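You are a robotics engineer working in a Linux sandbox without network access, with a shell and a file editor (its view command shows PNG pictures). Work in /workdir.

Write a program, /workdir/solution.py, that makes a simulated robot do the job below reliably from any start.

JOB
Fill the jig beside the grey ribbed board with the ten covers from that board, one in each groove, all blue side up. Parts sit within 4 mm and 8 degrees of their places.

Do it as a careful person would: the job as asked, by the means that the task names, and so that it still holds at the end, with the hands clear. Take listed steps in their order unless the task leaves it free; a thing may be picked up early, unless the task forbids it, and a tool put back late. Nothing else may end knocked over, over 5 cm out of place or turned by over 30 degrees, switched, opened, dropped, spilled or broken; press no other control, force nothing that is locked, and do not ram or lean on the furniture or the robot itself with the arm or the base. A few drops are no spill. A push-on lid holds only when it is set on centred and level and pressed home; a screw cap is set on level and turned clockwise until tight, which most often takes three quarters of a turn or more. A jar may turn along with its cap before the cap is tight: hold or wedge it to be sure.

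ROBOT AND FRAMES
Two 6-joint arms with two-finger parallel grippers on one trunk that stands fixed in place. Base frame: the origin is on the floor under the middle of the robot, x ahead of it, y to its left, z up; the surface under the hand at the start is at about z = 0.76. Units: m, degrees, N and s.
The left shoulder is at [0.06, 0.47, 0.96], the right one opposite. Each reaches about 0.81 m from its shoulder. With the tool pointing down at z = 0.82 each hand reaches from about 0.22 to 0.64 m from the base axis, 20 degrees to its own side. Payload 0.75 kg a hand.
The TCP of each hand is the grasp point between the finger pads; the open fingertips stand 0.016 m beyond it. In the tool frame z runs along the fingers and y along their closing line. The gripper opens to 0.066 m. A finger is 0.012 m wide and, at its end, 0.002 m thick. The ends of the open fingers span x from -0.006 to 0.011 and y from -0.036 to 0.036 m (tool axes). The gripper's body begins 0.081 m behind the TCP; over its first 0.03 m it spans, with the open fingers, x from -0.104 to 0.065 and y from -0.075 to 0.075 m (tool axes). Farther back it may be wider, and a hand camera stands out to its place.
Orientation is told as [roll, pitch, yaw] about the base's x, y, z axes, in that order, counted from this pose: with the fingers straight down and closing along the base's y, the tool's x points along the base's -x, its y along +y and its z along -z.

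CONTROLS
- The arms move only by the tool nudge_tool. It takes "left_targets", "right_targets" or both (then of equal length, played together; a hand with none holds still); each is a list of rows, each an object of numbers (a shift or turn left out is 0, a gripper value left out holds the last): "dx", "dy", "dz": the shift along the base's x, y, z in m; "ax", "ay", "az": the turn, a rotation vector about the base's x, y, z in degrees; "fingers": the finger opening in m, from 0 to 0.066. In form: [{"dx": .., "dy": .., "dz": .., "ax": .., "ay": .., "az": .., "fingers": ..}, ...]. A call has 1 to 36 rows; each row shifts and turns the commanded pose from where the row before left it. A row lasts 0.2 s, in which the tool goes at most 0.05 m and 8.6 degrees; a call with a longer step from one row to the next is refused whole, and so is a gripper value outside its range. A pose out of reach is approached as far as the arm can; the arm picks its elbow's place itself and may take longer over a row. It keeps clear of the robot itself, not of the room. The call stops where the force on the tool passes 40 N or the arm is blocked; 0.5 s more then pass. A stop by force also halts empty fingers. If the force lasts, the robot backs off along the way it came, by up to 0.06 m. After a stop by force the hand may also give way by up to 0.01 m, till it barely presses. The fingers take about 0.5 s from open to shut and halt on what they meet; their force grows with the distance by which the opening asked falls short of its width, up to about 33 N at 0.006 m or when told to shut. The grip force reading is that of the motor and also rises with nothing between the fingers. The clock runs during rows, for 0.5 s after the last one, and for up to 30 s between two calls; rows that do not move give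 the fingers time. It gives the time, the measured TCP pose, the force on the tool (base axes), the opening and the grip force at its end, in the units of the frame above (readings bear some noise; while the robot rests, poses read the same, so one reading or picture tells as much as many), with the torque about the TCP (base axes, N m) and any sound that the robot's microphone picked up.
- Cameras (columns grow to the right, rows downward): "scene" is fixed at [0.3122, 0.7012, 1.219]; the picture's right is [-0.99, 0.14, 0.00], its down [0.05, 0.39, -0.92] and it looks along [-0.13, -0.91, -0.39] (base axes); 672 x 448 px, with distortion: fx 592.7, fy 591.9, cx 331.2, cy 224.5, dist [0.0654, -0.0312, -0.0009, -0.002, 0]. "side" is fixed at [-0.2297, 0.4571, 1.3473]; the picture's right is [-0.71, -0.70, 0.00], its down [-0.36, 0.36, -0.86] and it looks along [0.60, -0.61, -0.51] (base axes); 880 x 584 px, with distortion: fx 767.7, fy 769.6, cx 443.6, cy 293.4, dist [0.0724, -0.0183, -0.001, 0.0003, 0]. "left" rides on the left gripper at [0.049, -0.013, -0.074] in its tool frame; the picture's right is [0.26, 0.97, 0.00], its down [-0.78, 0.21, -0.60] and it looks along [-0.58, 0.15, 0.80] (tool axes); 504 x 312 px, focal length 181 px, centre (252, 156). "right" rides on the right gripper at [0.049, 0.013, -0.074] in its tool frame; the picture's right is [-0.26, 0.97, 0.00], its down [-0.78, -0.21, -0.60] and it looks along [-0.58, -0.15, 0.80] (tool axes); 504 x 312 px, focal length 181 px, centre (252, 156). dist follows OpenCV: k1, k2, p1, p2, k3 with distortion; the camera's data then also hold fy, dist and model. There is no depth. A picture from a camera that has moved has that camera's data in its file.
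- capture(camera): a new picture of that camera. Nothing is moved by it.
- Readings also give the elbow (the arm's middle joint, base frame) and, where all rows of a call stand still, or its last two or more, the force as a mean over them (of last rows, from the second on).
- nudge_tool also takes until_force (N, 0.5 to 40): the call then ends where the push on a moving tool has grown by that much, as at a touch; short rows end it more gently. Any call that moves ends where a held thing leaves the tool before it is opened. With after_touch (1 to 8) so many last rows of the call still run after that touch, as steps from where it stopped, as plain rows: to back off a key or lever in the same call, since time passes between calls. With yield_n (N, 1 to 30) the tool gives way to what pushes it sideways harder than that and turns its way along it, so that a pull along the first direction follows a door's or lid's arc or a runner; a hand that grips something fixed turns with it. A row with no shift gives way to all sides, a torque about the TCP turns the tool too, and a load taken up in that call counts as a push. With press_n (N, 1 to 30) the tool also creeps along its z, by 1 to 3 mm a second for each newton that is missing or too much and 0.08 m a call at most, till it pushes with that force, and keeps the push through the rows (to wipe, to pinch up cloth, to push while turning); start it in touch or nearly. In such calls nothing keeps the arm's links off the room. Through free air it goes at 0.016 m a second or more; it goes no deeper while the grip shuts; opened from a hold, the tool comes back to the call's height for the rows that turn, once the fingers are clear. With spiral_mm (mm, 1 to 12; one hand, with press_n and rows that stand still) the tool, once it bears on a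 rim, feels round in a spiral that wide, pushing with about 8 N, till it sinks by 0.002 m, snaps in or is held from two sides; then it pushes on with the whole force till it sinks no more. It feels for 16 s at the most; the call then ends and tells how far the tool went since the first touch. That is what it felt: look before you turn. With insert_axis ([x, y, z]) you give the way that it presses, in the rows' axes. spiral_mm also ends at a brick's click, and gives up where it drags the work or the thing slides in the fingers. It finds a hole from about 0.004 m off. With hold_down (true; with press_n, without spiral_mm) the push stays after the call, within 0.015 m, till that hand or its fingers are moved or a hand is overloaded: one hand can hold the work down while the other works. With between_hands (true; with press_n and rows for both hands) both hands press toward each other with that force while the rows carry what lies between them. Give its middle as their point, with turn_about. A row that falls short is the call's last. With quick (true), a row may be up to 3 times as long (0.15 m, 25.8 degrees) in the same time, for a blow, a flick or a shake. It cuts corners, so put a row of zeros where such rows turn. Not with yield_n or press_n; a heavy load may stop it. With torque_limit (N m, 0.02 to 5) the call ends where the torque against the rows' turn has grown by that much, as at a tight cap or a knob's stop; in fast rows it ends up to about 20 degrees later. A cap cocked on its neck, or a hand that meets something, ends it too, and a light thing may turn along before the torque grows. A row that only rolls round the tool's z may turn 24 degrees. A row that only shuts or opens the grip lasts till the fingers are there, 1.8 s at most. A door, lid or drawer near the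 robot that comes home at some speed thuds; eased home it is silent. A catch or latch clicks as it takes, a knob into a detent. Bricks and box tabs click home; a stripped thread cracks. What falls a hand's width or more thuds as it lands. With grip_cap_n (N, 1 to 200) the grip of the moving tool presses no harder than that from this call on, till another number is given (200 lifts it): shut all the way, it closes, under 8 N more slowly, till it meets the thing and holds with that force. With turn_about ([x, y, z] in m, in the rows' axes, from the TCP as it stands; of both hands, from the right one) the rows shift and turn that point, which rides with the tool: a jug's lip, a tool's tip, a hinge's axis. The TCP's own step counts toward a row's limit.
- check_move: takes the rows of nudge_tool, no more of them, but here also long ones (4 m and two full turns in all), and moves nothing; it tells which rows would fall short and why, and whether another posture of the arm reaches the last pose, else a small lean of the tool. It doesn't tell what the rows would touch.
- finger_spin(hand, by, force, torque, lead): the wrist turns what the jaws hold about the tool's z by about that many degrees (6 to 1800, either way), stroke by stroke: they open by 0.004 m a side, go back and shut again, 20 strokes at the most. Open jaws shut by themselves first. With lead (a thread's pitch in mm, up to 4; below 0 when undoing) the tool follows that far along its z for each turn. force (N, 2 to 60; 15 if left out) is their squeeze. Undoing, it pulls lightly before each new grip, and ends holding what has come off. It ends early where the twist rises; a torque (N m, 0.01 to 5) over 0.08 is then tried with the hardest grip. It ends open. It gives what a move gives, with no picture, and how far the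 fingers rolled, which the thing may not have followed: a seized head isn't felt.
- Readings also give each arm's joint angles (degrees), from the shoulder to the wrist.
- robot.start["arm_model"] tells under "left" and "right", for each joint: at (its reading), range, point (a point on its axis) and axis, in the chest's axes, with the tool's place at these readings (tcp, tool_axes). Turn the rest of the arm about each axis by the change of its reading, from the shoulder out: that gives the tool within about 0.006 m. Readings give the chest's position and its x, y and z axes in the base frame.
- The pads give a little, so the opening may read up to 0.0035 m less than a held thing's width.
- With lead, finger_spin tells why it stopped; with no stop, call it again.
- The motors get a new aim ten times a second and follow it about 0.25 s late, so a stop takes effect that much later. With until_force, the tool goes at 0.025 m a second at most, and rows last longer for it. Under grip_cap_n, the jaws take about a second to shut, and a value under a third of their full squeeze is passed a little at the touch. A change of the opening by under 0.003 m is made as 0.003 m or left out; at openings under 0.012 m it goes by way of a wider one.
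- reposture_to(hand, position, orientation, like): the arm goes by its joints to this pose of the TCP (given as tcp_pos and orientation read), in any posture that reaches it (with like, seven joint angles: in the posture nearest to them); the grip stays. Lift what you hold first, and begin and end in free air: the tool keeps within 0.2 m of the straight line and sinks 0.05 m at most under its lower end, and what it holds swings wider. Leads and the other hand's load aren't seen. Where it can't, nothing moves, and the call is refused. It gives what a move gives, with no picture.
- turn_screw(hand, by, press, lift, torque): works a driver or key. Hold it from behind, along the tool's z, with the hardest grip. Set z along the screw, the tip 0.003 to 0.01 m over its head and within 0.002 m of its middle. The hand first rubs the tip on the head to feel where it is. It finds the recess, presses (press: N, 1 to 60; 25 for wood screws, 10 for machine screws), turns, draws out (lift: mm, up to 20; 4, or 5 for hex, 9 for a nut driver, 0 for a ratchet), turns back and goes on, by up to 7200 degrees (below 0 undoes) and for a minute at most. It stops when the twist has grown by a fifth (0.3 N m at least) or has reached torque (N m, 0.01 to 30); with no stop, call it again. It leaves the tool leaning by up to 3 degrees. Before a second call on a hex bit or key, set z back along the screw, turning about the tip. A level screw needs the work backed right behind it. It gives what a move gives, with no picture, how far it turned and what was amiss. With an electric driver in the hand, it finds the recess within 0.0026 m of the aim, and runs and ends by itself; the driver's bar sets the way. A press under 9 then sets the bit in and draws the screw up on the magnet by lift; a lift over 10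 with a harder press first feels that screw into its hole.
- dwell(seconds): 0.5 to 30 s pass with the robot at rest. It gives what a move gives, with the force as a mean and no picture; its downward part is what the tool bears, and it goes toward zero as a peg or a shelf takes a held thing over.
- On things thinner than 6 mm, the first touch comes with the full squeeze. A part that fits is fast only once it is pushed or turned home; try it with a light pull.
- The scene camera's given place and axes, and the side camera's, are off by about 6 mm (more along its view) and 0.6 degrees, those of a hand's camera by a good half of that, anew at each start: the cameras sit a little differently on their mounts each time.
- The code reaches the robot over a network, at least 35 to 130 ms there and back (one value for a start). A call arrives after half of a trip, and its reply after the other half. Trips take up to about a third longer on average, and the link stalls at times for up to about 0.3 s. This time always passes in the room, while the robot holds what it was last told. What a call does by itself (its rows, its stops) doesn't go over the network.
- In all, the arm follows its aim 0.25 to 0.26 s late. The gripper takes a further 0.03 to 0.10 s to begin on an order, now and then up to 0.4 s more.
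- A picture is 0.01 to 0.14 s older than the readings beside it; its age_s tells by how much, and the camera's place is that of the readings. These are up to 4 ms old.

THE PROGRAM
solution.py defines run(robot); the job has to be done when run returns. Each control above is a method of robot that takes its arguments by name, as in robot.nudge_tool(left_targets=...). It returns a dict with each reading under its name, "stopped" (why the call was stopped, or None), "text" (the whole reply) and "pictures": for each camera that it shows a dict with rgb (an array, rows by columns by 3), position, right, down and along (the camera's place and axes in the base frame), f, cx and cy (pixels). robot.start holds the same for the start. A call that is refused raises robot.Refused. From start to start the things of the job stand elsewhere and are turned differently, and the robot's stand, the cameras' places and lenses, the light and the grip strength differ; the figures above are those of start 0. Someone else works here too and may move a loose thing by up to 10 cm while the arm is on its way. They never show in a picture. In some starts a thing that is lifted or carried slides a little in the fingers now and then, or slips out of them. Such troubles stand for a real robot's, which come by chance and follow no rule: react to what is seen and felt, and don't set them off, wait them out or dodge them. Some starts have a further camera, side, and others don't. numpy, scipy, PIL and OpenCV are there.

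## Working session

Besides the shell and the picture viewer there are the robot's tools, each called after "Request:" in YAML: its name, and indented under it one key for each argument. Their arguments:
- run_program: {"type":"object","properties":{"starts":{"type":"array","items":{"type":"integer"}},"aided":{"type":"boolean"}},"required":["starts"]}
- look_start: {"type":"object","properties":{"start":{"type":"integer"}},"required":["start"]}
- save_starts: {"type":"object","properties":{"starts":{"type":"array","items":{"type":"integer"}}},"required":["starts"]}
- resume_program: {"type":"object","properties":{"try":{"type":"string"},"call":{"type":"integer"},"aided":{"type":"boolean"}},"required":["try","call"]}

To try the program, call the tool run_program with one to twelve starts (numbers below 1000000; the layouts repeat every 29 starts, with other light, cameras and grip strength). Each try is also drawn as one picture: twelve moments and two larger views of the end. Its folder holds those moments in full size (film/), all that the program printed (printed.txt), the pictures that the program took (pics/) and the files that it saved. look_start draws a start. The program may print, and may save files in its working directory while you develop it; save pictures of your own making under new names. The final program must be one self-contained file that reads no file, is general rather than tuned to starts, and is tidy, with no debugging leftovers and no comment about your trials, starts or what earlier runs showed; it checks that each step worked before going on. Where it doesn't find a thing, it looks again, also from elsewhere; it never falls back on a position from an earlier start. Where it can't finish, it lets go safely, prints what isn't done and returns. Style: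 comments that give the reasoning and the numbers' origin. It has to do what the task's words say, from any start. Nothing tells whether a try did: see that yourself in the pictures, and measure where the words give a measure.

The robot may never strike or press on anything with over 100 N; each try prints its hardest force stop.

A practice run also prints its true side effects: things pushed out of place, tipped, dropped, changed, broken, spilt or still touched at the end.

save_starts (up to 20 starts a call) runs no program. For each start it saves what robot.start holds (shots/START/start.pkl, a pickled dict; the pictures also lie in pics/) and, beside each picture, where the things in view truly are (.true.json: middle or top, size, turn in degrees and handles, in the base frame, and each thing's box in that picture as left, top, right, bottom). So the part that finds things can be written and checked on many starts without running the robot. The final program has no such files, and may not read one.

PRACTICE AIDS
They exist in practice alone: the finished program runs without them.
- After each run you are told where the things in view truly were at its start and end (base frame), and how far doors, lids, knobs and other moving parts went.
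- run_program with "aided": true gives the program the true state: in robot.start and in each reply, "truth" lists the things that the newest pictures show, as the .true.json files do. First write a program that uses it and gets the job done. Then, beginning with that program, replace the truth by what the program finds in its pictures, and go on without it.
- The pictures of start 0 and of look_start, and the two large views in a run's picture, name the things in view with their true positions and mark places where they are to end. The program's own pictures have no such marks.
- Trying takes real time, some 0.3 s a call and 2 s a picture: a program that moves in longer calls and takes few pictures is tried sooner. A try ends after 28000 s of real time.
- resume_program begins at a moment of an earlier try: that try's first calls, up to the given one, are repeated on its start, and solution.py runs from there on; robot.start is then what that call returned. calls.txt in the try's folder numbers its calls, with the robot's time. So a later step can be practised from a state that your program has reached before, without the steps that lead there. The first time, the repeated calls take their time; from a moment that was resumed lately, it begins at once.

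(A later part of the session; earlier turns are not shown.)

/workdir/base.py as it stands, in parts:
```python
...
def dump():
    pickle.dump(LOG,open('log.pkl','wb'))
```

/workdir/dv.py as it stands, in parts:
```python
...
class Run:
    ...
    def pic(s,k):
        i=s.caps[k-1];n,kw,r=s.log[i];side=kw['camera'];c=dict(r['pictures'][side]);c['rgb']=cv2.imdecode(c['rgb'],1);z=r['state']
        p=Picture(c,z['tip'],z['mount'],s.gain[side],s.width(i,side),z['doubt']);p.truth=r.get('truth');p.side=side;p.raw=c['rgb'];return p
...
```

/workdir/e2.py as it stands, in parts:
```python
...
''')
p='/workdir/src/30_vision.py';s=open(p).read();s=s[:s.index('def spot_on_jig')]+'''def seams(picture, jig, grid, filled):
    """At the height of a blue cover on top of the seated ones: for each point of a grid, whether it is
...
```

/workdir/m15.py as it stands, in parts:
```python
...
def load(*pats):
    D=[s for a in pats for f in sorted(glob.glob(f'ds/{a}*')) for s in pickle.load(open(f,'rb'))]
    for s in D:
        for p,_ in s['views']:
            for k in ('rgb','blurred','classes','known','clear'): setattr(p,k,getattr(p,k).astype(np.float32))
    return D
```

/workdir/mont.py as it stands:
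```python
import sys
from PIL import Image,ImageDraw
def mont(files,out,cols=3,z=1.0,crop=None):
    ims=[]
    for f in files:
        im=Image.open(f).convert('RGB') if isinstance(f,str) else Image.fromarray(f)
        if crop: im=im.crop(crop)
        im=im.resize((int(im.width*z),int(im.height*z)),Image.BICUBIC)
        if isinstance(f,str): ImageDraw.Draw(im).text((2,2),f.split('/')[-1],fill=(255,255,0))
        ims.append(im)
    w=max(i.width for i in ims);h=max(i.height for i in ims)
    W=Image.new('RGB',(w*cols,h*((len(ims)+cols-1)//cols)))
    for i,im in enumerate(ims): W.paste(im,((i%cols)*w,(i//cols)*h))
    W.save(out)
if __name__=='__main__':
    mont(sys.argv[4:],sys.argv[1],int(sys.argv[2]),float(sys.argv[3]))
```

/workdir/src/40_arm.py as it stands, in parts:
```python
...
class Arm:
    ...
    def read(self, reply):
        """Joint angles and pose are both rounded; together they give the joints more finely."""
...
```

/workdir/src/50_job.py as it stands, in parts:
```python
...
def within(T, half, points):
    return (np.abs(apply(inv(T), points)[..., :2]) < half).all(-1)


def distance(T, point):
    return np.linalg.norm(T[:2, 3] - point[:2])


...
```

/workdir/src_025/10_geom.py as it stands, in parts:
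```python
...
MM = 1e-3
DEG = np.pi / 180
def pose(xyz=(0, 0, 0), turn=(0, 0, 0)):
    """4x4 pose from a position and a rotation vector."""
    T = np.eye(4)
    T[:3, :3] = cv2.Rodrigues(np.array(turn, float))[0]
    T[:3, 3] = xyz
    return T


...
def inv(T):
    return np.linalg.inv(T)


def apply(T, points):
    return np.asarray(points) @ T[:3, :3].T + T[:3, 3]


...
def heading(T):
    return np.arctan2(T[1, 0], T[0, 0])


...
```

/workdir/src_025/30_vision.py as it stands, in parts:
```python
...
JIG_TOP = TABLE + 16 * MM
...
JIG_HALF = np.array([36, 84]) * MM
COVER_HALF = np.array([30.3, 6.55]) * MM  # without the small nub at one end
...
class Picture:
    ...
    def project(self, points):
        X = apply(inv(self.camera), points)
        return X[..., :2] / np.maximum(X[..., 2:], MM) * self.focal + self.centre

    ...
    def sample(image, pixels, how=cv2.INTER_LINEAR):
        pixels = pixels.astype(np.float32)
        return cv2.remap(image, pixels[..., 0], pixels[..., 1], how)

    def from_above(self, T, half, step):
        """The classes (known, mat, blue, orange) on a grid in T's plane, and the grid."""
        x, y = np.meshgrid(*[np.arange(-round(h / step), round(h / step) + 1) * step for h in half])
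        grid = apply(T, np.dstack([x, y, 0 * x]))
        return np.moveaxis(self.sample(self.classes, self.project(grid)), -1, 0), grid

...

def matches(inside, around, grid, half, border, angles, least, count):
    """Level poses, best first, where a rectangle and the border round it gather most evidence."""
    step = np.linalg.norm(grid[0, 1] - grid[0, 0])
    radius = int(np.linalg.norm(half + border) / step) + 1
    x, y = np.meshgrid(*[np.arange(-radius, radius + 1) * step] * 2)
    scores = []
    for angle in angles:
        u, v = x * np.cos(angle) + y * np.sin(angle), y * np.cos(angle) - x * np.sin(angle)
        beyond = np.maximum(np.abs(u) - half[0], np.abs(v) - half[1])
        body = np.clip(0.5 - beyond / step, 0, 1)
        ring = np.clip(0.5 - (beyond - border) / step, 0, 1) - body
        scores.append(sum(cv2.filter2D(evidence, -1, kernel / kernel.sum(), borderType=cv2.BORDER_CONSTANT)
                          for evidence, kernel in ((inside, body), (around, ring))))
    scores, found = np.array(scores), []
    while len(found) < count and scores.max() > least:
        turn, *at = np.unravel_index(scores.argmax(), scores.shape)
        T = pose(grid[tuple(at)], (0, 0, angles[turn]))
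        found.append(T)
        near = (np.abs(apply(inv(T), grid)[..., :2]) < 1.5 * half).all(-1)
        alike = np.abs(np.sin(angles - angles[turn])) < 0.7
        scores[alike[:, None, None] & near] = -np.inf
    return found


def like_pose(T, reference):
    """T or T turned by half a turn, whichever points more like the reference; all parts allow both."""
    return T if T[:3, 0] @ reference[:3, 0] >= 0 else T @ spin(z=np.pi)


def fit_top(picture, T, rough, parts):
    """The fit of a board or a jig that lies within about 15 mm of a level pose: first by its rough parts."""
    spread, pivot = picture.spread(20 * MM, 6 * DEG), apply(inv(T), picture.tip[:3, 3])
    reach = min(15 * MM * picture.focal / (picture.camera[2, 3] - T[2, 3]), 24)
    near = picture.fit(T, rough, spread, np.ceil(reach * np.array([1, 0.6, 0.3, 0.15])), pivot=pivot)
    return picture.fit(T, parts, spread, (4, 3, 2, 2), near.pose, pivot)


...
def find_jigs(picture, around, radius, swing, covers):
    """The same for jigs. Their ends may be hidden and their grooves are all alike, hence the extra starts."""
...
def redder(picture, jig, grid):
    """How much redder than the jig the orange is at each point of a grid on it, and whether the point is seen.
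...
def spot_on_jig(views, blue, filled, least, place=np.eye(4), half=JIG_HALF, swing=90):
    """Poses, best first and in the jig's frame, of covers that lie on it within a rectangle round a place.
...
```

```bash
cd /workdir; cat > m28.py <<'E'
"""each carry: where from, roll after the pick, rows, lost or not"""
from dv import *
import glob,re
rows_=[]
for d in sorted(sum([glob.glob(f'runs/{a}*') for a in sys.argv[1:]],[])):
    try: st,log=pickle.load(open(d+'/log.pkl','rb'))
    except Exception: continue
    if not st.get('truth'): continue
    last=dict(st);cur={};out=[]
    for i,(n,kw,r) in enumerate(log):
        if n=='nudge_tool' and 'left_width' in r:
            s='left' if 'left_targets' in kw else 'right';rows=kw[s+'_targets']
            if rows[0].get('fingers')==0 and .0085<r[s+'_width']<.015:
                tcp=np.array(r[s+'_tcp_pos'])
                t=min([t for t in r.get('truth') or [] if 'moulded' in t['name']],key=lambda t:np.linalg.norm(t['centre']-tcp),default=None)
                if t:
                    z=t['centre'][2];src='hand' if z>.8 else 'mat' if z<.768 else 'board' if abs(z-.773)<.0011 else 'other'
                    cur[s]=dict(run=d[5:],src=src,blue=t['tilt']<90,tilt=min(t['tilt'],180-t['tilt']),rows=0,lost=0,i=i+1,cap='grip_cap_n' in kw,side=s)
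            elif s in cur:
                if 'fingers' in rows[0] and rows[0]['fingers']>.014: out.append(cur.pop(s))
                else:
                    cur[s]['rows']+=len(rows)
                    if r[s+'_width']<.0085:
                        c=cur.pop(s);c['lost']=0 if r.get('injected') else 1;c['at']=i+1-c['i'];out.append(c)
        last.update({k:v for k,v in r.items() if k.startswith(('left_','right_'))})
    if sum(c['lost'] for c in out)>=2: rows_+=out
    print(d[5:],len(out),sum(c['lost'] for c in out),end=' | ')
print()
import collections
G=collections.defaultdict(list)
for c in rows_: G[c['src'],c['blue'],(c['tilt']>8 and c['src']!='hand')].append(c)
for k,v in sorted(G.items()): print(k,len(v),'rows',sum(c['rows'] for c in v),'lost',sum(c['lost'] for c in v),[c['at'] for c in v if c['lost']])
pickle.dump(rows_,open('v/m28.pkl','wb'))
E
python3 m28.py 015 016 017 019 02
```

```text
015_start1 14 0 | 015_start2 15 0 | 015_start4 6 4 | 015_start5 22 1 | 015_start6 15 0 | 015_start7 18 2 | 016_start2 0 0 | 016_start4 0 0 | 016_start6 0 0 | 016_start7 0 0 | 017_start2 14 0 | 017_start6 20 0 | 019_start2 13 0 | 019_start4 9 1 | 019_start6 7 0 | 019_start7 3 1 | 019_start8 6 0 | 019_start9 5 0 | 020_start9 0 0 | 021_start10 5 1 | 021_start13 6 1 | 021_start21 6 0 | 021_start27 6 0 | 021_start35 6 0 | 021_start6 6 0 | 022_start6 0 0 | 023_start1 18 0 | 023_start11 20 0 | 023_start14 14 2 | 023_start16 22 5 | 023_start3 21 0 | 023_start5 17 0 | 024_start12 17 2 | 024_start2 22 0 | 024_start27 22 0 | 024_start42 11 3 | 025_start16 8 3 | 025_start20 17 4 | 025_start27 16 0 | 025_start8 14 0 | 026_start14 19 2 | 026_start27 16 0 | 026_start5 17 0 | 026_start8 14 0 | 027_start14 0 0 | 028_start12 18 2 | 028_start16 20 7 | 028_start20 14 0 | 028_start3 15 0 | 029_start14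 22 5 | 029_start16 27 5 | 029_start42 20 6 | 
('board', False, False) 22 rows 1163 lost 6 [4, 3, 4, 4, 4, 3]
('board', True, False) 113 rows 9678 lost 21 [9, 21, 18, 12, 47, 1, 3, 3, 7, 3, 3, 8, 3, 5, 5, 4, 3, 3, 3, 6, 6]
('board', True, True) 3 rows 176 lost 0 []
('hand', False, False) 13 rows 748 lost 2 [5, 5]
('hand', True, False) 10 rows 659 lost 0 []
('mat', False, False) 10 rows 586 lost 2 [3, 3]
('mat', True, False) 25 rows 1624 lost 8 [3, 8, 3, 5, 3, 4, 8, 3]
('mat', True, True) 21 rows 1576 lost 6 [3, 3, 3, 4, 3, 4]
('other', False, False) 1 rows 80 lost 0 []
('other', False, True) 5 rows 69 lost 4 [4, 1, 1, 1]
('other', True, False) 13 rows 646 lost 3 [1, 4, 3]
('other', True, True) 3 rows 234 lost 0 []
```

```bash
cd /workdir; grep -l jigset *.py; for f in $(grep -l jigset *.py | head -4); do echo "== $f"; cat $f | cut -c1-240; done; cat src/10_geom.py
```

```text
m6.py
m7.py
== m6.py
"""data set: pictures of the jig with a fitted jig pose and the true covers in its frame"""
from m5 import *
import glob
out=[]
for d in sorted(glob.glob('runs/021*'))+['runs/019_start4','runs/019_start7','runs/019_start8','runs/019_start2','runs/014_start0','runs/019_start6','runs/019_start9']:
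    name=d[5:];R=Run(name);S=truth_state(R);n=0
    for k in S:
        p=R.pic(k);J=S[k].get('jig')
        if J is None or p.tip[2,2]>-.5 or not within(J,JIG_HALF+.02,p.tip[:3,3]) or p.tip[2,3]>.9 or 8.5*MM<R.width(R.caps[k-1],p.side)<12.6*MM: continue
        C=[(*apply(inv(J),t['centre']),((t['yaw']-heading(J)/DEG+90)%180-90)*DEG,t['tilt']) for t in S[k]['covers'] if within(J,JIG_HALF+.03,t['centre'])]
        if not name.startswith('021'):
            key=(sum(c[4]>60 for c in C),len(C),p.tip[2,3]>.85)
            if sum(o['name']==name and o['key']==key for o in out)>=1: continue
        else: key=None
        T=jigfit(R,S,k,p)
        if T is None: print(name,k,'no jig');continue
        out.append(dict(name=name,k=k,T=T,C=C,key=key,high=p.tip[2,3]>.85,width=R.width(R.caps[k-1],p.side)))
pickle.dump(out,open('jigset.pkl','wb'));print(len(out),sum(any(c[4]>120 for c in o['C']) for o in out))
== m7.py
from m5 import *
D=pickle.load(open('jigset.pkl','rb'));runs={}
def getpic(o):
    if o['name'] not in runs: runs[o['name']]=Run(o['name'])
    return runs[o['name']].pic(o['k'])
def masks(o,step=.5*MM,half=(50*MM,96*MM)):
    y,x=np.meshgrid(*[np.arange(-round(h/step),round(h/step)+1)*step for h in half[::-1]]);G=np.dstack([x,y,0*x])
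    cov=np.zeros(x.shape,bool);jig=(abs(x)<34*MM)&(abs(y)<74*MM)
    for c in o['C']:
        T=pose((c[0],c[1],0),(0,0,c[3]));jig&=~within(T,COVER_HALF+4*MM,G)
        if c[4]>120: cov|=within(T,COVER_HALF-[5*MM,2.5*MM],G)
    return jig,cov
if __name__=='__main__':
    ims=[]
    for name in ('021_start27','021_start13','021_start6','021_start21'):
        O=[o for o in D if o['name']==name and o['high'] and any(c[4]>120 for c in o['C'])][-1]
        p=getpic(O);c=rect(p,O['T']@shift(z=2*MM),cv2.GaussianBlur(p.raw.astype(np.float32),(0,0),.6));kn=rect(p,O['T'],p.known)>.9;jig,cov=masks(O)
        for a,b in ((1,0),(2,1)):
            im=np.zeros((256,256,3),np.uint8);im[::50]=im[:,::50]=50
            for m,col in((jig,1),(cov,0)):
                v=c[m&kn].astype(int);im[255-v[:,b],v[:,a],col]=255
            ims.append(im)
        print(name,runs[name].gain[p.side])
    mont(ims,'v/pv.png',cols=4,z=1.5)
import copy
import itertools
from collections import namedtuple

import cv2
import numpy as np
from scipy.spatial.transform import Rotation

MM = 1e-3
DEG = np.pi / 180


def pose(xyz=(0, 0, 0), turn=(0, 0, 0)):
    """4x4 pose from a position and a rotation vector."""
    T = np.eye(4)
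    T[:3, :3] = cv2.Rodrigues(np.array(turn, float))[0]
    T[:3, 3] = xyz
    return T


def frame(R, xyz):
    T = np.eye(4)
    T[:3, :3] = Rotation.from_matrix(R).as_matrix()
    T[:3, 3] = xyz
    return T


def shift(x=0.0, y=0.0, z=0.0):
    return pose((x, y, z))


def spin(x=0.0, y=0.0, z=0.0):
    return pose(turn=(x, y, z))


def inv(T):
    return np.linalg.inv(T)


def apply(T, points):
    return np.asarray(points) @ T[:3, :3].T + T[:3, 3]


def gap(A, B):
    """Shift and rotation vector, in outer axes, that take pose A to pose B."""
    return np.r_[B[:3, 3] - A[:3, 3], Rotation.from_matrix(B[:3, :3] @ A[:3, :3].T).as_rotvec()]


def heading(T):
    return np.arctan2(T[1, 0], T[0, 0])


def flat(T, z):
    """The level pose at height z with T's place and heading."""
    return pose((*T[:2, 3], z), (0, 0, heading(T)))


def unit(v):
    return v / np.maximum(np.linalg.norm(v, axis=-1, keepdims=True), 1e-12)
```

```bash
cd /workdir; cat m5.py | cut -c1-260; cat > m29.py <<'E'
"""data set of inspections: the three views with fitted jig poses, and the true covers near the jig"""
from dv import *
import glob,re
out=[]
for d in sorted(sum([glob.glob(f'runs/{a}*') for a in sys.argv[1:]],[])):
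    name=d[5:]
    try: R=Run(name)
    except Exception: continue
    if not R.st.get('truth'): continue
    L=[l for l in open(d+'/printed.txt') if l.strip()];pics=[];k=None;lastkey=None
    for l in L:
        m=re.match(r'\[(\d+)\]   picture (\d+)',l)
        if m: k=int(m[2])
        m=re.match(r'\[(\d+)\]   jig \[([^\]]*)\] (\S+)',l)
        if m: pics.append((k,np.array(m[2].split(),float)*MM,float(m[3])))
        m=re.match(r'\[(\d+)\]  filled \[([^\]]*)\]',l)
        if not m or len(pics)<3: continue
        filled=np.array(m[2].split(),int)>0;P=pics[-3:]
        try: tr=[t for k,_,_ in P for t in R.log[R.caps[k-1]][2]['truth']]
        except Exception: continue
        J=[t for t in tr if 'number eight' in t['name']]
        if not J: continue
        yaw=J[0]['yaw'];yaw+=180*(np.cos((yaw-P[0][2])*DEG)<0)
        jig=pose((*J[0]['centre'][:2],JIG_TOP),(0,0,yaw*DEG))
        C=sorted({(*np.round(apply(inv(jig),t['centre'])/MM).astype(int).tolist(),int((t['yaw']-yaw+90)%180-90),int(t['tilt'])) for t in tr if 'moulded' in t['name']},key=lambda c:c[1])
        C=[c for c in C if abs(c[0])<45 and abs(c[1])<92 and -4<c[2]<14]
        key=(len(C),tuple(c for c in C if c[4]>30 or c[2]>2))
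        if key==lastkey: continue
        lastkey=key;V=[]
        for k,xyz,h in P:
            p=R.pic(k);parts=[]
            f=find_jigs(p,pose(xyz,(0,0,h*DEG)),0.02,9,parts)
            f=[a for a in f if distance(a.pose,xyz)<.012]
            if f: V.append((k,max(f,key=lambda a:a.count).pose))
        if len(V)==3: out.append(dict(name=name,call=int(m[1]),V=V,C=C,filled=filled))
    print(name,len(out),flush=True)
pickle.dump(out,open('v/insp.pkl','wb'))
E
time python3 m29.py 021 022 023 024 025 026 027 028 029 | tr '\n' ' '
```

```text
from dv import *
from k1 import truth_state
def jigfit(R,S,k,p):
    """the jig in the picture's own frame"""
    J=S[k]['jig'];p.doubt=np.hypot(p.doubt,[2.5*MM,2*DEG])
    fs=find_jigs(p,J,.04,30,[])
    if not fs: return None
    f=max(fs,key=lambda f:f.count);return like_pose(f.pose,J)
def rect(p,T,img,step=.5*MM,half=(50*MM,96*MM)):
    y,x=np.meshgrid(*[np.arange(-round(h/step),round(h/step)+1)*step for h in half[::-1]])
    return p.sample(img,p.project(apply(T,np.dstack([x,y,0*x]))))
if __name__=='__main__':
    name=sys.argv[1];R=Run(name);S=truth_state(R);ims=[]
    for k in map(int,sys.argv[2:]):
        k=k if k>0 else len(R.caps)+k;p=R.pic(k);T=jigfit(R,S,k,p)
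        if T is None: print(k,'no jig');T=S[k]['jig']
        c=rect(p,T@shift(z=MM),p.rgb);raw=rect(p,T@shift(z=MM),p.raw);kn=rect(p,T,p.classes)[...,3]>.5
        r,g,b=np.moveaxis(cv2.GaussianBlur(c,(0,0),1),-1,0)
        h=(r-g)/np.maximum(r-b,1);m=np.median(h[kn]);print(k,m,np.median(raw[kn],0),p.tip[2,3])
        ims+=[raw,np.dstack([np.where(kn,128+(h-m)*500,0).clip(0,255).astype(np.uint8)]*3)]
    mont(ims,'v/pv.png',cols=4,z=1)
021_start10 0 021_start13 0 021_start21 0 021_start27 0 021_start35 0 021_start6 0 022_start6 1 023_start1 6 023_start11 9 023_start14 15 023_start16 24 023_start3 31 023_start5 34 024_start12 36 024_start2 46 024_start27 57 024_start42 60 025_start16 67 025_start20 71 025_start27 72 025_start8 73 026_start14 81 026_start27 85 026_start5 86 026_start8 87 027_start14 88 028_start12 94 028_start16 102 028_start20 103 028_start3 104 029_start14 111 029_start16 121 029_start42 138 <string>:109: RuntimeWarning: divide by zero encountered in divide

real	0m35.109s
user	0m34.665s
sys	0m0.554s
```

```bash
cd /workdir; cat > m30.py <<'E'
from dv import *
import dv,copy
src=open('src/30_vision.py').read()
a=src.index('def matches');b=src.index('def like_pose') if 'def like_pose' in src else src.index('def fit_top')
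exec(src[a:b].replace("found.append(T)","found.append(T);SC.append(float(scores.max()))"),dv.__dict__);dv.SC=SC=[]
D=pickle.load(open('v/insp.pkl','rb'));runs={}
def views(o):
    if o['name'] not in runs: runs.clear();runs[o['name']]=Run(o['name'])
    return [(runs[o['name']].pic(k),T) for k,T in o['V']]
if __name__=='__main__':
  neg=[]
  for o in D:
    V=views(o);del SC[:];F=dv.spot_on_jig(V,False,o['filled'],-1)
    O=[c for c in o['C'] if c[4]>100];out=[]
    for T,s in zip(F,SC):
        hit=any(np.hypot(T[0,3]/MM-c[0],T[1,3]/MM-c[1])<8 and abs(np.sin(heading(T)-c[3]*DEG))<.3 for c in O)
        out.append(f"{'+' if hit else '-'}{s:.2f}({T[0,3]/MM:.0f},{T[1,3]/MM:.0f},{heading(T)/DEG:.0f})")
    if O: print(o['name'],o['call'],o['filled'].sum(),O,*out)
    else: neg.append((round(SC[0],2),o['name'][4:],o['call'],int(o['filled'].sum())))
  print(sorted(neg)[::-1][:25],len(neg))
E
time python3 m30.py
```

```text
022_start6 11 4 [(-1, -20, 1, -1, 166), (12, 18, 2, -8, 178)] +1.09(-2,-20,0) +1.07(12,19,-10) -0.18(-8,13,20)
025_start16 217 1 [(6, 46, 2, -9, 166)] +1.09(4,46,-5) -0.21(6,55,20) -0.18(9,55,-35)
025_start16 287 2 [(2, 11, 3, 22, 180)] +1.15(3,12,20) -0.20(-3,19,50) -0.19(3,1,-5)
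026_start14 411 9 [(2, 65, 1, 0, 166)] +0.93(1,66,0) -0.12(-44,67,-5) -0.06(-39,76,-30)
029_start14 376 9 [(-7, 86, -2, 41, 156)] -0.75(-15,79,35) -0.13(-38,75,5) -0.07(-2,69,-15)
029_start14 400 9 [(-9, 89, -2, 30, 158)] -0.79(-17,84,25) -0.16(-42,82,0) -0.11(-44,93,-40)
029_start16 986 9 [(1, 39, 1, 0, 166)] +1.18(1,39,0) -0.00(61,-89,-70) -0.00(58,-42,80)
029_start16 1011 9 [(2, 39, 1, 0, 166)] +1.19(3,39,0) -0.00(51,-90,70) -0.00(63,-90,40)
029_start16 1045 9 [(2, 36, 1, 0, 166)] +1.14(3,36,0) -0.00(51,-107,-70) -0.00(64,-74,25)
029_start42 97 4 [(1, -10, 3, -11, 180)] +0.21(1,-9,-10) -0.11(-23,-24,85) -0.09(-14,-26,-70)
029_start42 191 6 [(0, -12, 2, 0, 161)] -0.07(4,-35,-5) -0.05(4,-45,10) -0.05(-21,-38,-85)
029_start42 229 5 [(-1, -17, 2, 0, 161), (1, -4, 2, 0, 155)] +0.22(-2,-18,0) -0.06(4,-36,0) -0.06(-18,-41,-75)
029_start42 275 5 [(-1, -19, 1, 0, 165), (2, -5, 1, 0, 166)] +0.20(-2,-20,0) -0.06(-24,-32,-90) -0.04(4,-36,0)
029_start42 923 8 [(-3, -15, 2, 0, 166)] -0.00(48,-89,-60) -0.00(55,-83,-35) -0.00(57,-57,25)
029_start42 969 8 [(-3, -19, 1, 0, 164)] -0.04(4,-65,-5) -0.03(37,-74,-70) -0.01(55,-57,20)
029_start42 987 7 [(-3, -19, 1, 0, 164)] +0.04(-2,-20,5) -0.01(39,-75,-65) -0.00(64,-90,-20)
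029_start42 1005 7 [(-2, -20, 1, 0, 166)] +0.25(-3,-20,0) -0.02(39,-77,-70) -0.01(58,-65,5)
029_start42 1025 7 [(-2, -21, 1, 0, 169)] -0.02(-3,-65,-5) -0.00(61,-89,35) -0.00(58,-77,85)
029_start42 1081 7 [(-2, -21, 2, 0, 170)] -0.06(4,-65,-5) -0.02(37,-75,-70) -0.00(55,-65,5)
029_start42 1107 7 [(-3, -20, 1, 0, 166)] +0.27(-3,-21,0) -0.01(58,-69,-5) -0.00(54,-78,-25)
029_start42 1210 9 [(-3, -20, 1, 0, 166)] -0.05(4,-66,0) -0.04(57,-59,15) -0.03(42,-87,-70)
029_start42 1239 8 [(-1, -28, 3, 0, 143), (-3, -16, 2, 0, 161)] +0.29(-0,-26,5) -0.03(57,-69,-5) -0.03(43,-86,-65)
029_start42 1292 7 [(-1, -31, 5, 0, 160), (-3, -20, 1, 0, 166)] +0.17(-0,-24,-5) -0.01(49,-50,45) -0.01(43,-86,-65)
029_start42 1349 7 [(-3, -32, 5, -1, 180)] +0.34(-3,-32,0) -0.04(15,-66,0) -0.02(46,-84,-55)
029_start42 1649 8 [(13, -21, 2, 2, 176)] -0.11(-2,-21,0) -0.04(6,-66,0) -0.02(46,-84,-55)
[(0.59, 'start16', 860, 9), (0.54, 'start16', 525, 8), (0.47, 'start16', 530, 9), (0.42, 'start11', 171, 4), (0.27, 'start1', 131, 6), (0.26, 'start2', 86, 2), (0.22, 'start3', 37, 0), (0.22, 'start14', 157, 6), (0.22, 'start11', 89, 3), (0.21, 'start16', 793, 9), (0.2, 'start14', 231, 7), (0.2, 'start14', 120, 2), (0.2, 'start1', 235, 7), (0.19, 'start5', 276, 9), (0.19, 'start3', 102, 1), (0.19, 'start20', 144, 7), (0.19, 'start14', 95, 4), (0.18, 'start3', 125, 1), (0.18, 'start16', 88, 1), (0.18, 'start14', 287, 8), (0.18, 'start1', 172, 6), (0.17, 'start14', 470, 9), (0.17, 'start14', 98, 2), (0.17, 'start1', 194, 6), (0.16, 'start16', 31, 0)] 113
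real	0m23.064s
user	0m22.971s
sys	0m0.264s
```

```bash
cd /workdir; cat > m31.py <<'E'
from m30 import *
ims=[]
for name,call in [('029_start42',97),('029_start42',1107),('029_start16',986)]:
    o=[o for o in D if o['name']==name and o['call']==call][0];V=views(o)
    y,x=np.meshgrid(*[np.arange(-round(h/.0005),round(h/.0005)+1)*.0005 for h in (.096,.05)]);G=np.dstack([x,y,0*x])
    for p,T in V:
        raw=p.sample(p.raw,p.project(apply(T,G+[0,0,.0015])));ims.append(raw)
    for p,T in V:
        e,k=dv.redder(p,T,G);ims.append(np.dstack([(128+100*e).clip(0,255).astype(np.uint8)]*3))
        c=o['C'];c=[a for a in c if a[4]>100][0]
        m=within(pose((c[0]*MM,c[1]*MM,0),(0,0,c[3]*DEG)),COVER_HALF-[5*MM,3*MM],G)&(k>.9)
        raw=p.sample(p.raw,p.project(apply(T,G+[0,0,.0015])))
        j=(abs(x)<.034)&(abs(y)<.074)&(k>.9)&(p.sample(p.classes[...,3].copy(),p.project(apply(T,G)))>.9)&~within(pose((c[0]*MM,c[1]*MM,0),(0,0,c[3]*DEG)),COVER_HALF+4*MM,G)
        print(name,m.sum(),np.percentile(raw[m],[20,50,80],0).tolist() if m.any() else '',np.percentile(raw[j],[20,50,80],0).tolist(),np.percentile(p.raw[...,0],99.9),runs[name].gain[p.side])
mont(ims,'v/pv.png',cols=3,z=1.2)
E
python3 m31.py
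```

```text
029_start42 1437 [[241.0, 175.0, 126.0], [248.0, 185.0, 137.0], [252.0, 196.0, 151.0]] [[234.0, 154.0, 95.0], [242.0, 178.0, 125.0], [249.0, 203.0, 155.0]] 255.0 [1.02 1.   1.  ]
029_start42 1437 [[248.0, 175.0, 119.0], [253.0, 188.0, 135.0], [255.0, 201.0, 151.0]] [[237.0, 144.0, 77.0], [250.0, 162.0, 99.0], [254.0, 190.0, 136.0]] 255.0 [1.02 1.   1.  ]
029_start42 1332 [[246.0, 172.0, 121.0], [250.0, 181.5, 134.0], [253.0, 191.0, 146.0]] [[228.0, 135.0, 77.0], [245.0, 166.0, 106.0], [250.0, 183.0, 130.0]] 255.0 [1.02 1.   1.  ]
029_start42 1515 [[249.0, 179.0, 123.0], [253.0, 192.0, 139.0], [255.0, 209.20000000000005, 158.0]] [[240.0, 168.0, 107.0], [249.0, 199.0, 139.0], [254.0, 228.0, 173.0]] 255.0 [1.02 1.   1.  ]
029_start42 1515 [[249.0, 153.0, 98.0], [253.0, 172.0, 120.0], [255.0, 190.0, 142.0]] [[229.0, 137.0, 75.0], [246.0, 154.0, 93.0], [253.0, 183.0, 129.0]] 255.0 [1.02 1.   1.  ]
029_start42 1426 [[250.0, 182.0, 128.0], [253.0, 189.0, 137.0], [255.0, 203.0, 153.0]] [[239.0, 142.0, 85.0], [251.0, 179.0, 118.0], [255.0, 193.0, 139.0]] 255.0 [1.02 1.   1.  ]
029_start16 1515 [[223.0, 123.0, 71.0], [228.0, 130.0, 78.0], [231.0, 134.0, 83.0]] [[170.0, 101.0, 64.0], [192.0, 120.0, 82.0], [211.0, 137.0, 96.0]] 231.0 [1.01 1.   1.03]
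029_start16 1515 [[249.0, 138.0, 80.80000000000001], [254.0, 145.0, 87.0], [255.0, 150.0, 93.0]] [[160.0, 95.0, 56.0], [180.0, 109.0, 71.0], [211.0, 133.0, 87.0]] 255.0 [1.01 1.   1.03]
029_start16 1515 [[226.0, 119.0, 65.0], [234.0, 128.0, 74.0], [238.0, 135.0, 81.0]] [[147.0, 87.0, 50.0], [174.0, 107.0, 70.0], [200.0, 128.0, 88.0]] 239.0 [1.01 1.   1.03]
```

View /workdir/v/pv.png

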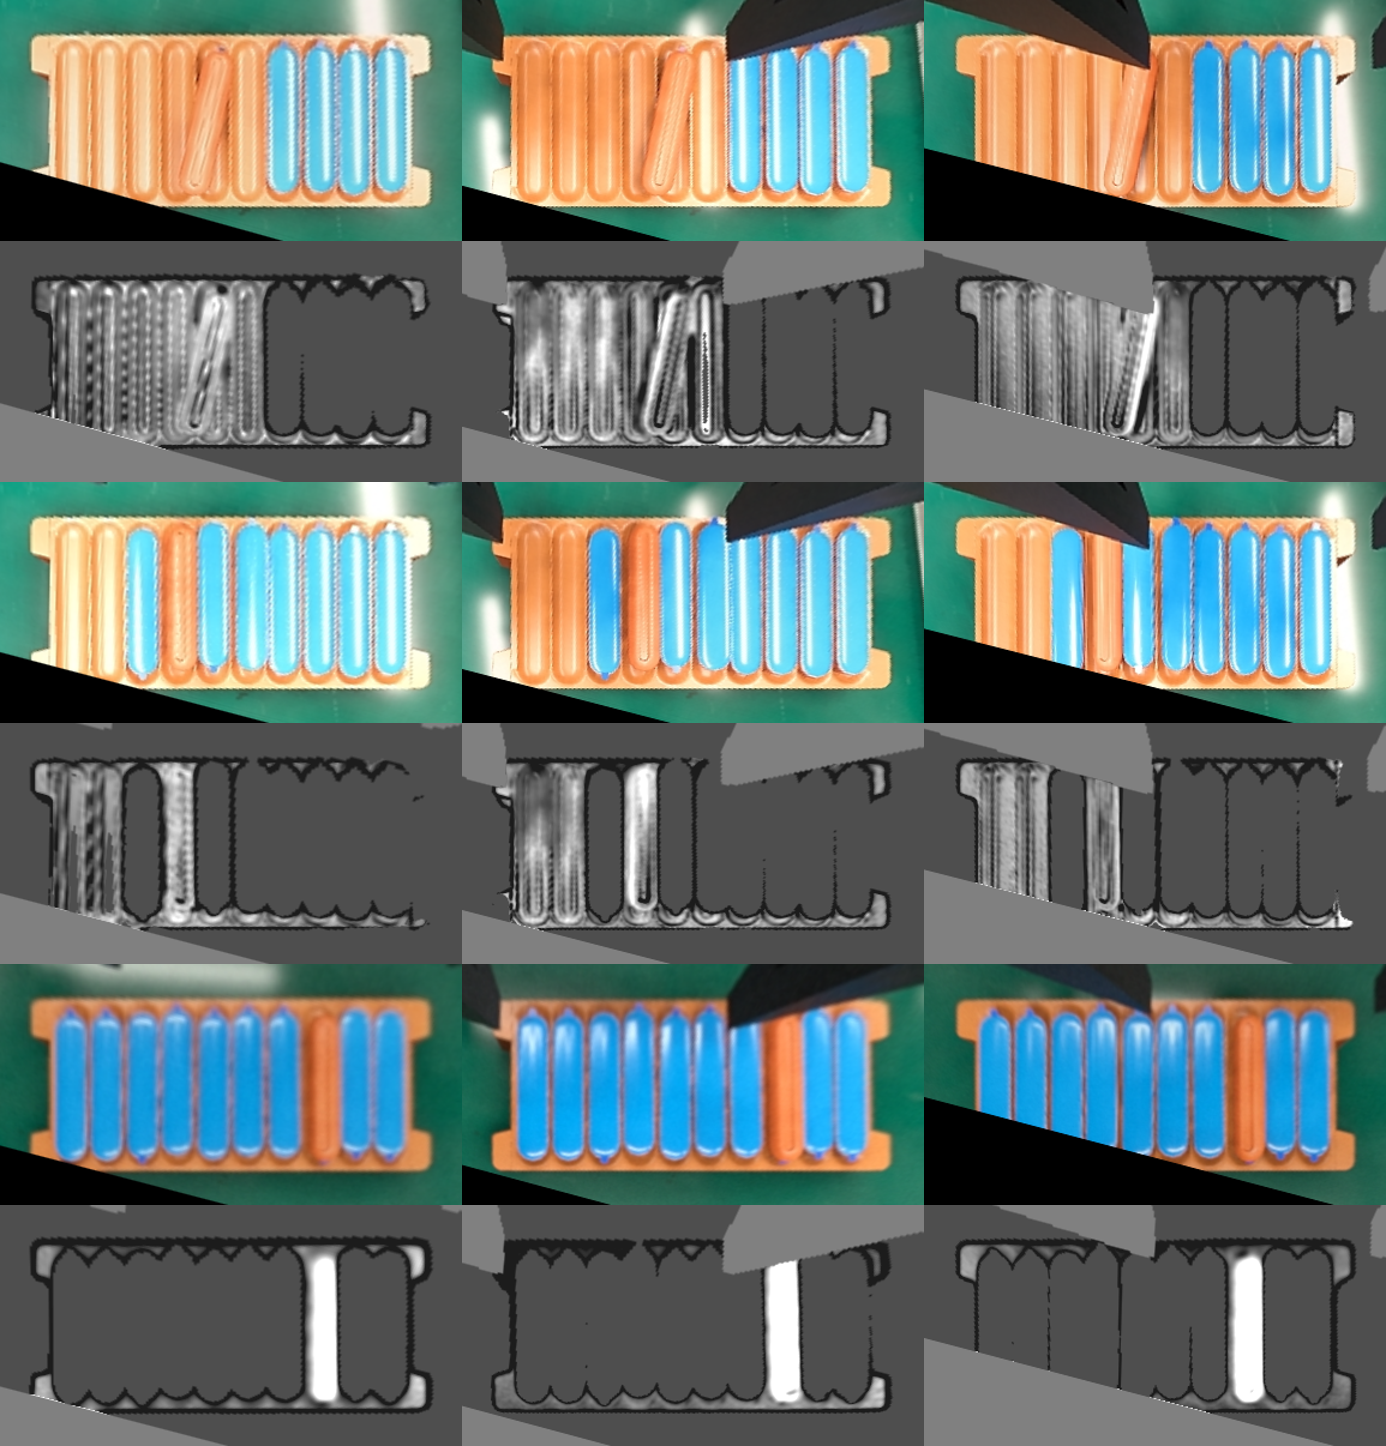

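```bash
cd /workdir; cat > m32.py <<'E'
from m30 import *
J=pickle.load(open('jigset.pkl','rb'))
items=[(o['name'],k,T,o['C']) for o in D for k,T in o['V']]+[(o['name'],o['k'],o['T'],[(c[0]/MM,c[1]/MM,c[2]/MM,c[3]/DEG,c[4]) for c in o['C']]) for o in J]
y,x=np.meshgrid(*[np.arange(-round(h/.001),round(h/.001)+1)*.001 for h in (.096,.05)]);G=np.dstack([x,y,0*x])
S=[];cnt={}
for name,k,T,C in items:
    O=[c for c in C if c[4]>120 and abs(c[0])<25 and abs(c[1])<75]
    if not O: continue
    cnt[name]=cnt.get(name,0)+1
    if cnt[name]>9: continue
    if name not in runs: runs.clear();runs[name]=Run(name)
    p=runs[name].pic(k);px=p.project(apply(T,G+[0,0,.0015]))
    raw=p.sample(cv2.GaussianBlur(p.raw.astype(np.float32),(0,0),.8),px);ok=p.sample(cv2.erode(p.classes[...,3].copy(),np.ones((3,3))),px)>.99
    m=np.zeros_like(ok);j=ok&(abs(x)<.034)&(abs(y)<.082)
    for c in O:
        P=pose((c[0]*MM,c[1]*MM,0),(0,0,c[3]*DEG));m|=ok&within(P,COVER_HALF-[4*MM,2*MM],G);j&=~within(P,COVER_HALF+3*MM,G)
    if m.sum()<100 or j.sum()<300: continue
    e,_=dv.redder(p,T,G)
    cv=np.polyfit(raw[j][:,1],raw[j][:,2],2);rb=raw[...,2]-np.polyval(cv,raw[...,1])
    print(name,k,p.side[0],'jigR',np.median(raw[j][:,0]).round(),'covR',np.median(raw[m][:,0]).round(),'G',np.median(raw[j][:,1]).round(),np.median(raw[m][:,1]).round(),'rR %.2f±%.2f'%(e[m].mean(),e[j].std()),'rB %.1f±%.1f'%(rb[m].mean(),rb[j].std()))
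    S.append((name,k,raw[j],raw[m]))
pickle.dump(S,open('v/m32.pkl','wb'))
E
python3 m32.py
```

```text
022_start6 1 r jigR 239.0 covR 251.0 G 161.0 161.0 rR 1.12±0.37 rB 0.8±5.5
022_start6 2 r jigR 196.0 covR 214.0 G 128.0 122.0 rR 1.44±0.39 rB -1.3±5.9
022_start6 3 r jigR 214.0 covR 236.0 G 137.0 131.0 rR 1.50±0.37 rB -2.5±6.1
025_start16 49 r jigR 216.0 covR 235.0 G 132.0 138.0 rR 1.45±0.22 rB 5.7±3.7
025_start16 50 r jigR 212.0 covR 242.0 G 128.0 144.0 rR 1.36±0.35 rB 5.2±6.2
025_start16 51 r jigR 214.0 covR 239.0 G 129.0 133.0 rR 1.49±0.27 rB 3.3±4.7
025_start16 68 r jigR 230.0 covR 251.0 G 141.0 141.0 rR 1.50±0.24 rB 2.9±4.3
025_start16 69 r jigR 220.0 covR 248.0 G 133.0 138.0 rR 1.50±0.33 rB 1.8±6.4
025_start16 70 r jigR 209.0 covR 234.0 G 127.0 127.0 rR 1.49±0.29 rB 1.9±5.1
026_start14 109 r jigR 232.0 covR 253.0 G 157.0 170.0 rR 0.83±0.48 rB -5.5±8.2
026_start14 110 r jigR 193.0 covR 234.0 G 124.0 145.0 rR 1.28±0.44 rB -3.5±8.1
026_start14 111 r jigR 214.0 covR 242.0 G 135.0 129.0 rR 1.47±0.48 rB -3.2±7.7
029_start16 269 r jigR 209.0 covR 226.0 G 136.0 129.0 rR 1.47±0.50 rB -1.6±6.7
029_start16 270 r jigR 205.0 covR 252.0 G 131.0 144.0 rR 1.49±0.47 rB -3.0±9.9
029_start16 271 r jigR 201.0 covR 232.0 G 125.0 126.0 rR 1.50±0.35 rB -2.0±6.9
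029_start16 274 r jigR 217.0 covR 236.0 G 141.0 133.0 rR 1.49±0.49 rB -3.5±6.6
029_start16 275 r jigR 198.0 covR 243.0 G 125.0 138.0 rR 1.49±0.45 rB -3.3±9.8
029_start16 276 r jigR 215.0 covR 248.0 G 134.0 136.0 rR 1.50±0.36 rB -2.6±7.2
029_start16 280 r jigR 213.0 covR 233.0 G 139.0 132.0 rR 1.43±0.48 rB -4.1±6.7
029_start16 281 r jigR 210.0 covR 254.0 G 134.0 149.0 rR 1.26±0.53 rB -3.5±10.1
029_start16 282 r jigR 207.0 covR 243.0 G 130.0 134.0 rR 1.50±0.40 rB -4.6±7.5
029_start42 28 r jigR 243.0 covR 246.0 G 180.0 180.0 rR 0.40±0.37 rB 6.4±3.9
029_start42 29 r jigR 250.0 covR 252.0 G 163.0 186.0 rR 0.02±0.50 rB 5.5±5.5
029_start42 30 r jigR 246.0 covR 249.0 G 169.0 180.0 rR 0.27±0.36 rB 6.9±5.3
029_start42 59 r jigR 250.0 covR 250.0 G 201.0 202.0 rR 0.02±0.44 rB 12.8±4.7
029_start42 60 r jigR 248.0 covR 251.0 G 156.0 176.0 rR 0.02±0.48 rB 9.0±6.3
029_start42 61 r jigR 252.0 covR 252.0 G 183.0 182.0 rR -0.06±0.41 rB 10.7±6.6
029_start42 65 r jigR 250.0 covR 252.0 G 194.0 176.0 rR 0.35±0.39 rB 9.8±3.9
029_start42 66 r jigR 251.0 covR 251.0 G 164.0 186.0 rR -0.18±0.51 rB 10.3±5.1
029_start42 67 r jigR 252.0 covR 252.0 G 182.0 184.0 rR -0.06±0.40 rB 9.5±5.9
021_start10 15 r jigR 212.0 covR 212.0 G 130.0 106.0 rR 1.40±0.50 rB 1.0±8.1
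021_start10 16 r jigR 238.0 covR 252.0 G 150.0 149.0 rR 1.40±0.50 rB -0.1±6.5
021_start10 20 l jigR 232.0 covR 242.0 G 150.0 143.0 rR 0.92±0.49 rB 4.5±8.2
021_start10 21 r jigR 237.0 covR 253.0 G 148.0 150.0 rR 1.41±0.44 rB -2.8±6.1
021_start10 25 r jigR 226.0 covR 250.0 G 138.0 132.0 rR 1.50±0.48 rB -1.2±7.5
021_start10 26 r jigR 226.0 covR 252.0 G 141.0 144.0 rR 1.50±0.41 rB -3.3±6.1
021_start13 19 r jigR 228.0 covR 230.0 G 151.0 130.0 rR 1.16±0.36 rB 4.7±7.8
021_start13 20 r jigR 250.0 covR 252.0 G 185.0 186.0 rR 0.38±0.32 rB 5.5±4.6
021_start13 25 l jigR 252.0 covR 254.0 G 197.0 194.0 rR 0.35±0.32 rB 4.0±7.3
021_start13 26 r jigR 239.0 covR 242.0 G 173.0 172.0 rR 0.50±0.38 rB 4.9±5.2
021_start13 31 r jigR 233.0 covR 239.0 G 168.0 163.0 rR 0.92±0.40 rB 2.7±6.5
021_start13 32 r jigR 242.0 covR 245.0 G 176.0 177.0 rR 0.52±0.35 rB 3.5±4.7
021_start13 36 r jigR 239.0 covR 248.0 G 160.0 151.0 rR 1.03±0.35 rB 1.8±6.4
021_start13 37 r jigR 222.0 covR 232.0 G 147.0 152.0 rR 0.77±0.35 rB 1.9±6.4
021_start21 18 r jigR 231.0 covR 240.0 G 150.0 130.0 rR 1.41±0.33 rB 0.2±5.9
021_start21 19 r jigR 240.0 covR 253.0 G 157.0 162.0 rR 1.23±0.36 rB 0.2±5.3
021_start21 24 l jigR 201.0 covR 204.0 G 124.0 103.0 rR 1.29±0.38 rB 2.3±6.0
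021_start21 25 r jigR 234.0 covR 252.0 G 152.0 151.0 rR 1.46±0.34 rB 1.0±5.4
021_start21 29 r jigR 248.0 covR 254.0 G 171.0 175.0 rR 0.68±0.43 rB 1.9±7.8
021_start21 30 r jigR 222.0 covR 240.0 G 145.0 142.0 rR 1.46±0.35 rB -0.1±5.7
021_start21 34 r jigR 241.0 covR 254.0 G 165.0 171.0 rR 1.11±0.41 rB -0.6±6.7
021_start21 35 r jigR 238.0 covR 254.0 G 156.0 159.0 rR 1.24±0.42 rB -4.1±6.1
021_start21 36 r jigR 233.0 covR 253.0 G 152.0 153.0 rR 1.25±0.53 rB -4.3±7.1
021_start27 16 r jigR 237.0 covR 242.0 G 206.0 181.0 rR 0.63±0.51 rB 10.6±5.4
021_start27 17 r jigR 225.0 covR 225.0 G 199.0 178.0 rR 0.40±0.39 rB 15.1±4.4
021_start27 21 l jigR 253.0 covR 253.0 G 212.0 196.0 rR 0.20±0.35 rB 9.1±5.8
021_start27 22 r jigR 224.0 covR 224.0 G 195.0 184.0 rR 0.30±0.39 rB 11.6±5.1
021_start27 27 r jigR 219.0 covR 220.0 G 192.0 181.0 rR 0.26±0.43 rB 10.9±4.8
021_start27 31 r jigR 206.0 covR 206.0 G 186.0 206.0 rR -0.05±0.40 rB 10.4±6.9
021_start27 32 r jigR 227.0 covR 230.0 G 196.0 188.0 rR 0.31±0.40 rB 7.9±5.9
021_start27 33 r jigR 224.0 covR 226.0 G 183.0 177.0 rR 0.30±0.47 rB 5.3±9.5
021_start35 17 r jigR 240.0 covR 216.0 G 152.0 105.0 rR 1.35±0.57 rB 0.9±7.9
021_start35 18 r jigR 252.0 covR 253.0 G 177.0 176.0 rR 0.23±0.34 rB 3.4±5.3
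021_start35 23 l jigR 242.0 covR 226.0 G 143.0 108.0 rR 1.27±0.62 rB 2.1±8.7
021_start35 24 r jigR 239.0 covR 251.0 G 154.0 155.0 rR 1.15±0.33 rB 2.4±5.1
021_start35 28 l jigR 209.0 covR 229.0 G 123.0 113.0 rR 1.44±0.46 rB -0.8±7.4
021_start35 29 r jigR 250.0 covR 253.0 G 166.0 167.0 rR 0.49±0.37 rB 1.8±5.8
021_start35 33 l jigR 247.0 covR 254.0 G 147.0 154.0 rR 0.66±0.59 rB 2.9±7.3
021_start35 34 r jigR 249.0 covR 253.0 G 163.0 165.0 rR 0.49±0.41 rB 1.7±6.3
021_start35 35 r jigR 241.0 covR 252.0 G 151.0 158.0 rR 0.73±0.58 rB 1.4±7.3
021_start6 18 r jigR 246.0 covR 246.0 G 162.0 143.0 rR 0.97±0.47 rB 3.7±6.6
021_start6 19 r jigR 228.0 covR 237.0 G 151.0 140.0 rR 1.36±0.29 rB 4.7±4.8
021_start6 24 l jigR 186.0 covR 219.0 G 137.0 138.0 rR 1.48±0.35 rB -2.9±7.4
021_start6 25 r jigR 239.0 covR 251.0 G 160.0 157.0 rR 1.19±0.37 rB 1.5±5.4
021_start6 29 l jigR 186.0 covR 227.0 G 136.0 151.0 rR 1.48±0.32 rB -1.3±8.2
021_start6 30 r jigR 241.0 covR 251.0 G 160.0 161.0 rR 1.04±0.39 rB -0.1±5.6
021_start6 34 l jigR 187.0 covR 216.0 G 137.0 135.0 rR 1.48±0.38 rB -2.6±7.7
021_start6 35 r jigR 228.0 covR 248.0 G 151.0 152.0 rR 1.37±0.34 rB 0.0±5.6
021_start6 36 r jigR 236.0 covR 251.0 G 155.0 150.0 rR 1.15±0.49 rB -2.1±7.3
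019_start4 60 r jigR 234.0 covR 242.0 G 160.0 141.0 rR 1.44±0.45 rB -0.3±6.6
019_start4 61 r jigR 229.0 covR 248.0 G 149.0 140.0 rR 1.49±0.46 rB -0.7±8.1
019_start7 29 r jigR 240.0 covR 244.0 G 171.0 178.0 rR 0.26±0.31 rB 8.6±4.1
019_start7 30 r jigR 242.0 covR 252.0 G 162.0 166.0 rR 1.07±0.38 rB 4.5±6.8
014_start0 13 r jigR 237.0 covR 246.0 G 162.0 152.0 rR 1.31±0.27 rB 5.4±4.3
014_start0 32 r jigR 234.0 covR 216.0 G 156.0 115.0 rR 1.19±0.35 rB 7.0±6.9
014_start0 33 r jigR 228.0 covR 214.0 G 156.0 117.0 rR 1.07±0.29 rB 5.4±4.2
019_start6 166 r jigR 243.0 covR 251.0 G 166.0 164.0 rR 1.09±0.48 rB 1.0±7.4
019_start6 167 r jigR 246.0 covR 252.0 G 164.0 157.0 rR 1.10±0.44 rB 2.0±6.4
```

```bash
cd /workdir; cat > m33.py <<'E'
from m30 import *
J=pickle.load(open('jigset.pkl','rb'))
W=[0]
def redder(picture, jig, grid):
    red, green, blue = np.moveaxis(cv2.GaussianBlur(picture.raw.astype(np.float32), (0, 0), 0.8), -1, 0)
    white = max(np.percentile(red, 99.9), 225) + 3
    red = W[1]*4 * np.log(np.arctanh((red / white).clip(0.01, 0.995) ** 2.2))+W[0]*blue
    layers = np.dstack([red, green / 255, cv2.erode(picture.classes[..., 3], np.ones((3, 3))), picture.known])
    own = picture.sample(layers, picture.project(picture.from_above(jig, JIG_HALF, MM)[1]))
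    own = own[own[..., 2] > 0.99]
    curve, weight = np.zeros(3), np.ones(len(own))
    for _ in range(6 if len(own) > 100 else 0):
        curve = np.polyfit(own[:, 1], own[:, 0], 2, w=weight)
        weight = (np.abs(own[:, 0] - np.polyval(curve, own[:, 1])) + 0.1) ** -0.5
    pixels = picture.project(apply(jig, grid + [0, 0, 1.5 * MM]))
    red, green, inner, known = np.moveaxis(picture.sample(layers, pixels), -1, 0)
    orange = picture.sample(picture.classes[..., 3], pixels)
    return orange * (red - np.polyval(curve, green)).clip(-1, 1.5) - 0.5 * (known - orange), known
dv.redder=redder
items=[(o['name'],o['V'],o['C'],o['filled']) for o in D]+[(o['name'],[(o['k'],o['T'])],[(c[0]/MM,c[1]/MM,c[2]/MM,c[3]/DEG,c[4]) for c in o['C']],np.zeros(10,bool)) for o in J]
WS=[(0,1),(.04,1),(.07,1),(.1,1),(.1,.7)];pos=[];neg=[]
for name,V,C,f in items:
    if name not in runs: runs.clear();runs[name]=Run(name)
    V=[(runs[name].pic(k),T) for k,T in V];O=[c for c in C if c[4]>100];P=[];N=[]
    for w in WS:
        W[:]=w;del SC[:];F=dv.spot_on_jig(V,False,f,-1);a,b=-.5,-.5
        for T,s in zip(F,SC):
            if any(np.hypot(T[0,3]/MM-c[0],T[1,3]/MM-c[1])<8 and abs(np.sin(heading(T)-c[3]*DEG))<.3 for c in O): a=max(a,s)
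            elif within(np.eye(4),JIG_HALF,T[:3,3]) and not any(np.hypot(T[0,3]/MM-c[0],T[1,3]/MM-c[1])<22 for c in O): b=max(b,s)
        P.append(a);N.append(b)
    if any(abs(c[0])<30 and abs(c[1])<78 for c in O): pos.append((name,len(V),P))
    neg.append((name,len(V),N))
pickle.dump((pos,neg),open('v/m33.pkl','wb'))
for n in (3,1):
  print('views',n)
  for nm in sorted({p[0] for p in pos if p[1]==n}): print(nm,*[np.percentile([p[2][i] for p in pos if p[:2]==(nm,n)],[15,50]).round(2) for i in range(len(WS))])
  print('neg',*[np.percentile([p[2][i] for p in neg if p[1]==n],[50,90,97,100]).round(2) for i in range(len(WS))])
E
time python3 m33.py
```

```text
views 3
022_start6 [1.09 1.09] [1.1 1.1] [1.1 1.1] [1.03 1.03] [0.63 0.63]
025_start16 [1.1  1.12] [1.15 1.15] [1.12 1.12] [1.05 1.06] [0.95 0.97]
026_start14 [0.93 0.93] [0.92 0.92] [0.91 0.91] [0.85 0.85] [0.55 0.55]
029_start16 [1.15 1.18] [1.16 1.2 ] [1.1 1.1] [1.04 1.05] [0.77 0.86]
029_start42 [-0.5  0.1] [0.2  0.32] [0.27 0.47] [0.34 0.51] [0.36 0.47]
neg [0.07 0.19 0.22 0.27] [0.04 0.13 0.15 0.2 ] [0.06 0.18 0.23 0.37] [0.11 0.27 0.39 0.59] [0.14 0.32 0.46 0.65]
views 1
014_start0 [0.47 0.52] [-0.13  0.73] [0.79 0.82] [0.77 0.78] [0.66 0.67]
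019_start4 [0.96 1.05] [0.97 1.05] [0.97 1.03] [0.93 0.96] [0.62 0.65]
019_start6 [0.76 0.84] [0.77 0.84] [0.73 0.78] [0.6  0.69] [0.34 0.42]
019_start7 [0.29 0.55] [0.55 0.74] [0.65 0.79] [0.72 0.82] [0.65 0.74]
021_start10 [0.99 1.07] [0.98 1.14] [0.91 1.15] [0.8  1.06] [0.52 0.75]
021_start13 [0.39 0.43] [0.48 0.51] [0.49 0.56] [0.51 0.6 ] [0.38 0.46]
021_start21 [0.79 1.04] [0.82 1.04] [0.84 0.97] [0.81 0.87] [0.49 0.6 ]
021_start27 [-0.24  0.37] [0.22 0.51] [0.29 0.58] [0.36 0.68] [0.35 0.62]
021_start35 [0.63 0.85] [0.61 0.95] [0.53 0.96] [0.43 0.87] [0.29 0.59]
021_start6 [0.88 1.11] [0.93 1.13] [0.96 1.11] [0.89 1.02] [0.6  0.69]
neg [0.13 0.26 0.37 0.56] [0.09 0.21 0.27 0.38] [0.09 0.23 0.31 0.38] [0.17 0.34 0.46 0.51] [0.19 0.38 0.49 0.53]
real	2m4.227s
user	2m3.103s
sys	0m1.212s
```

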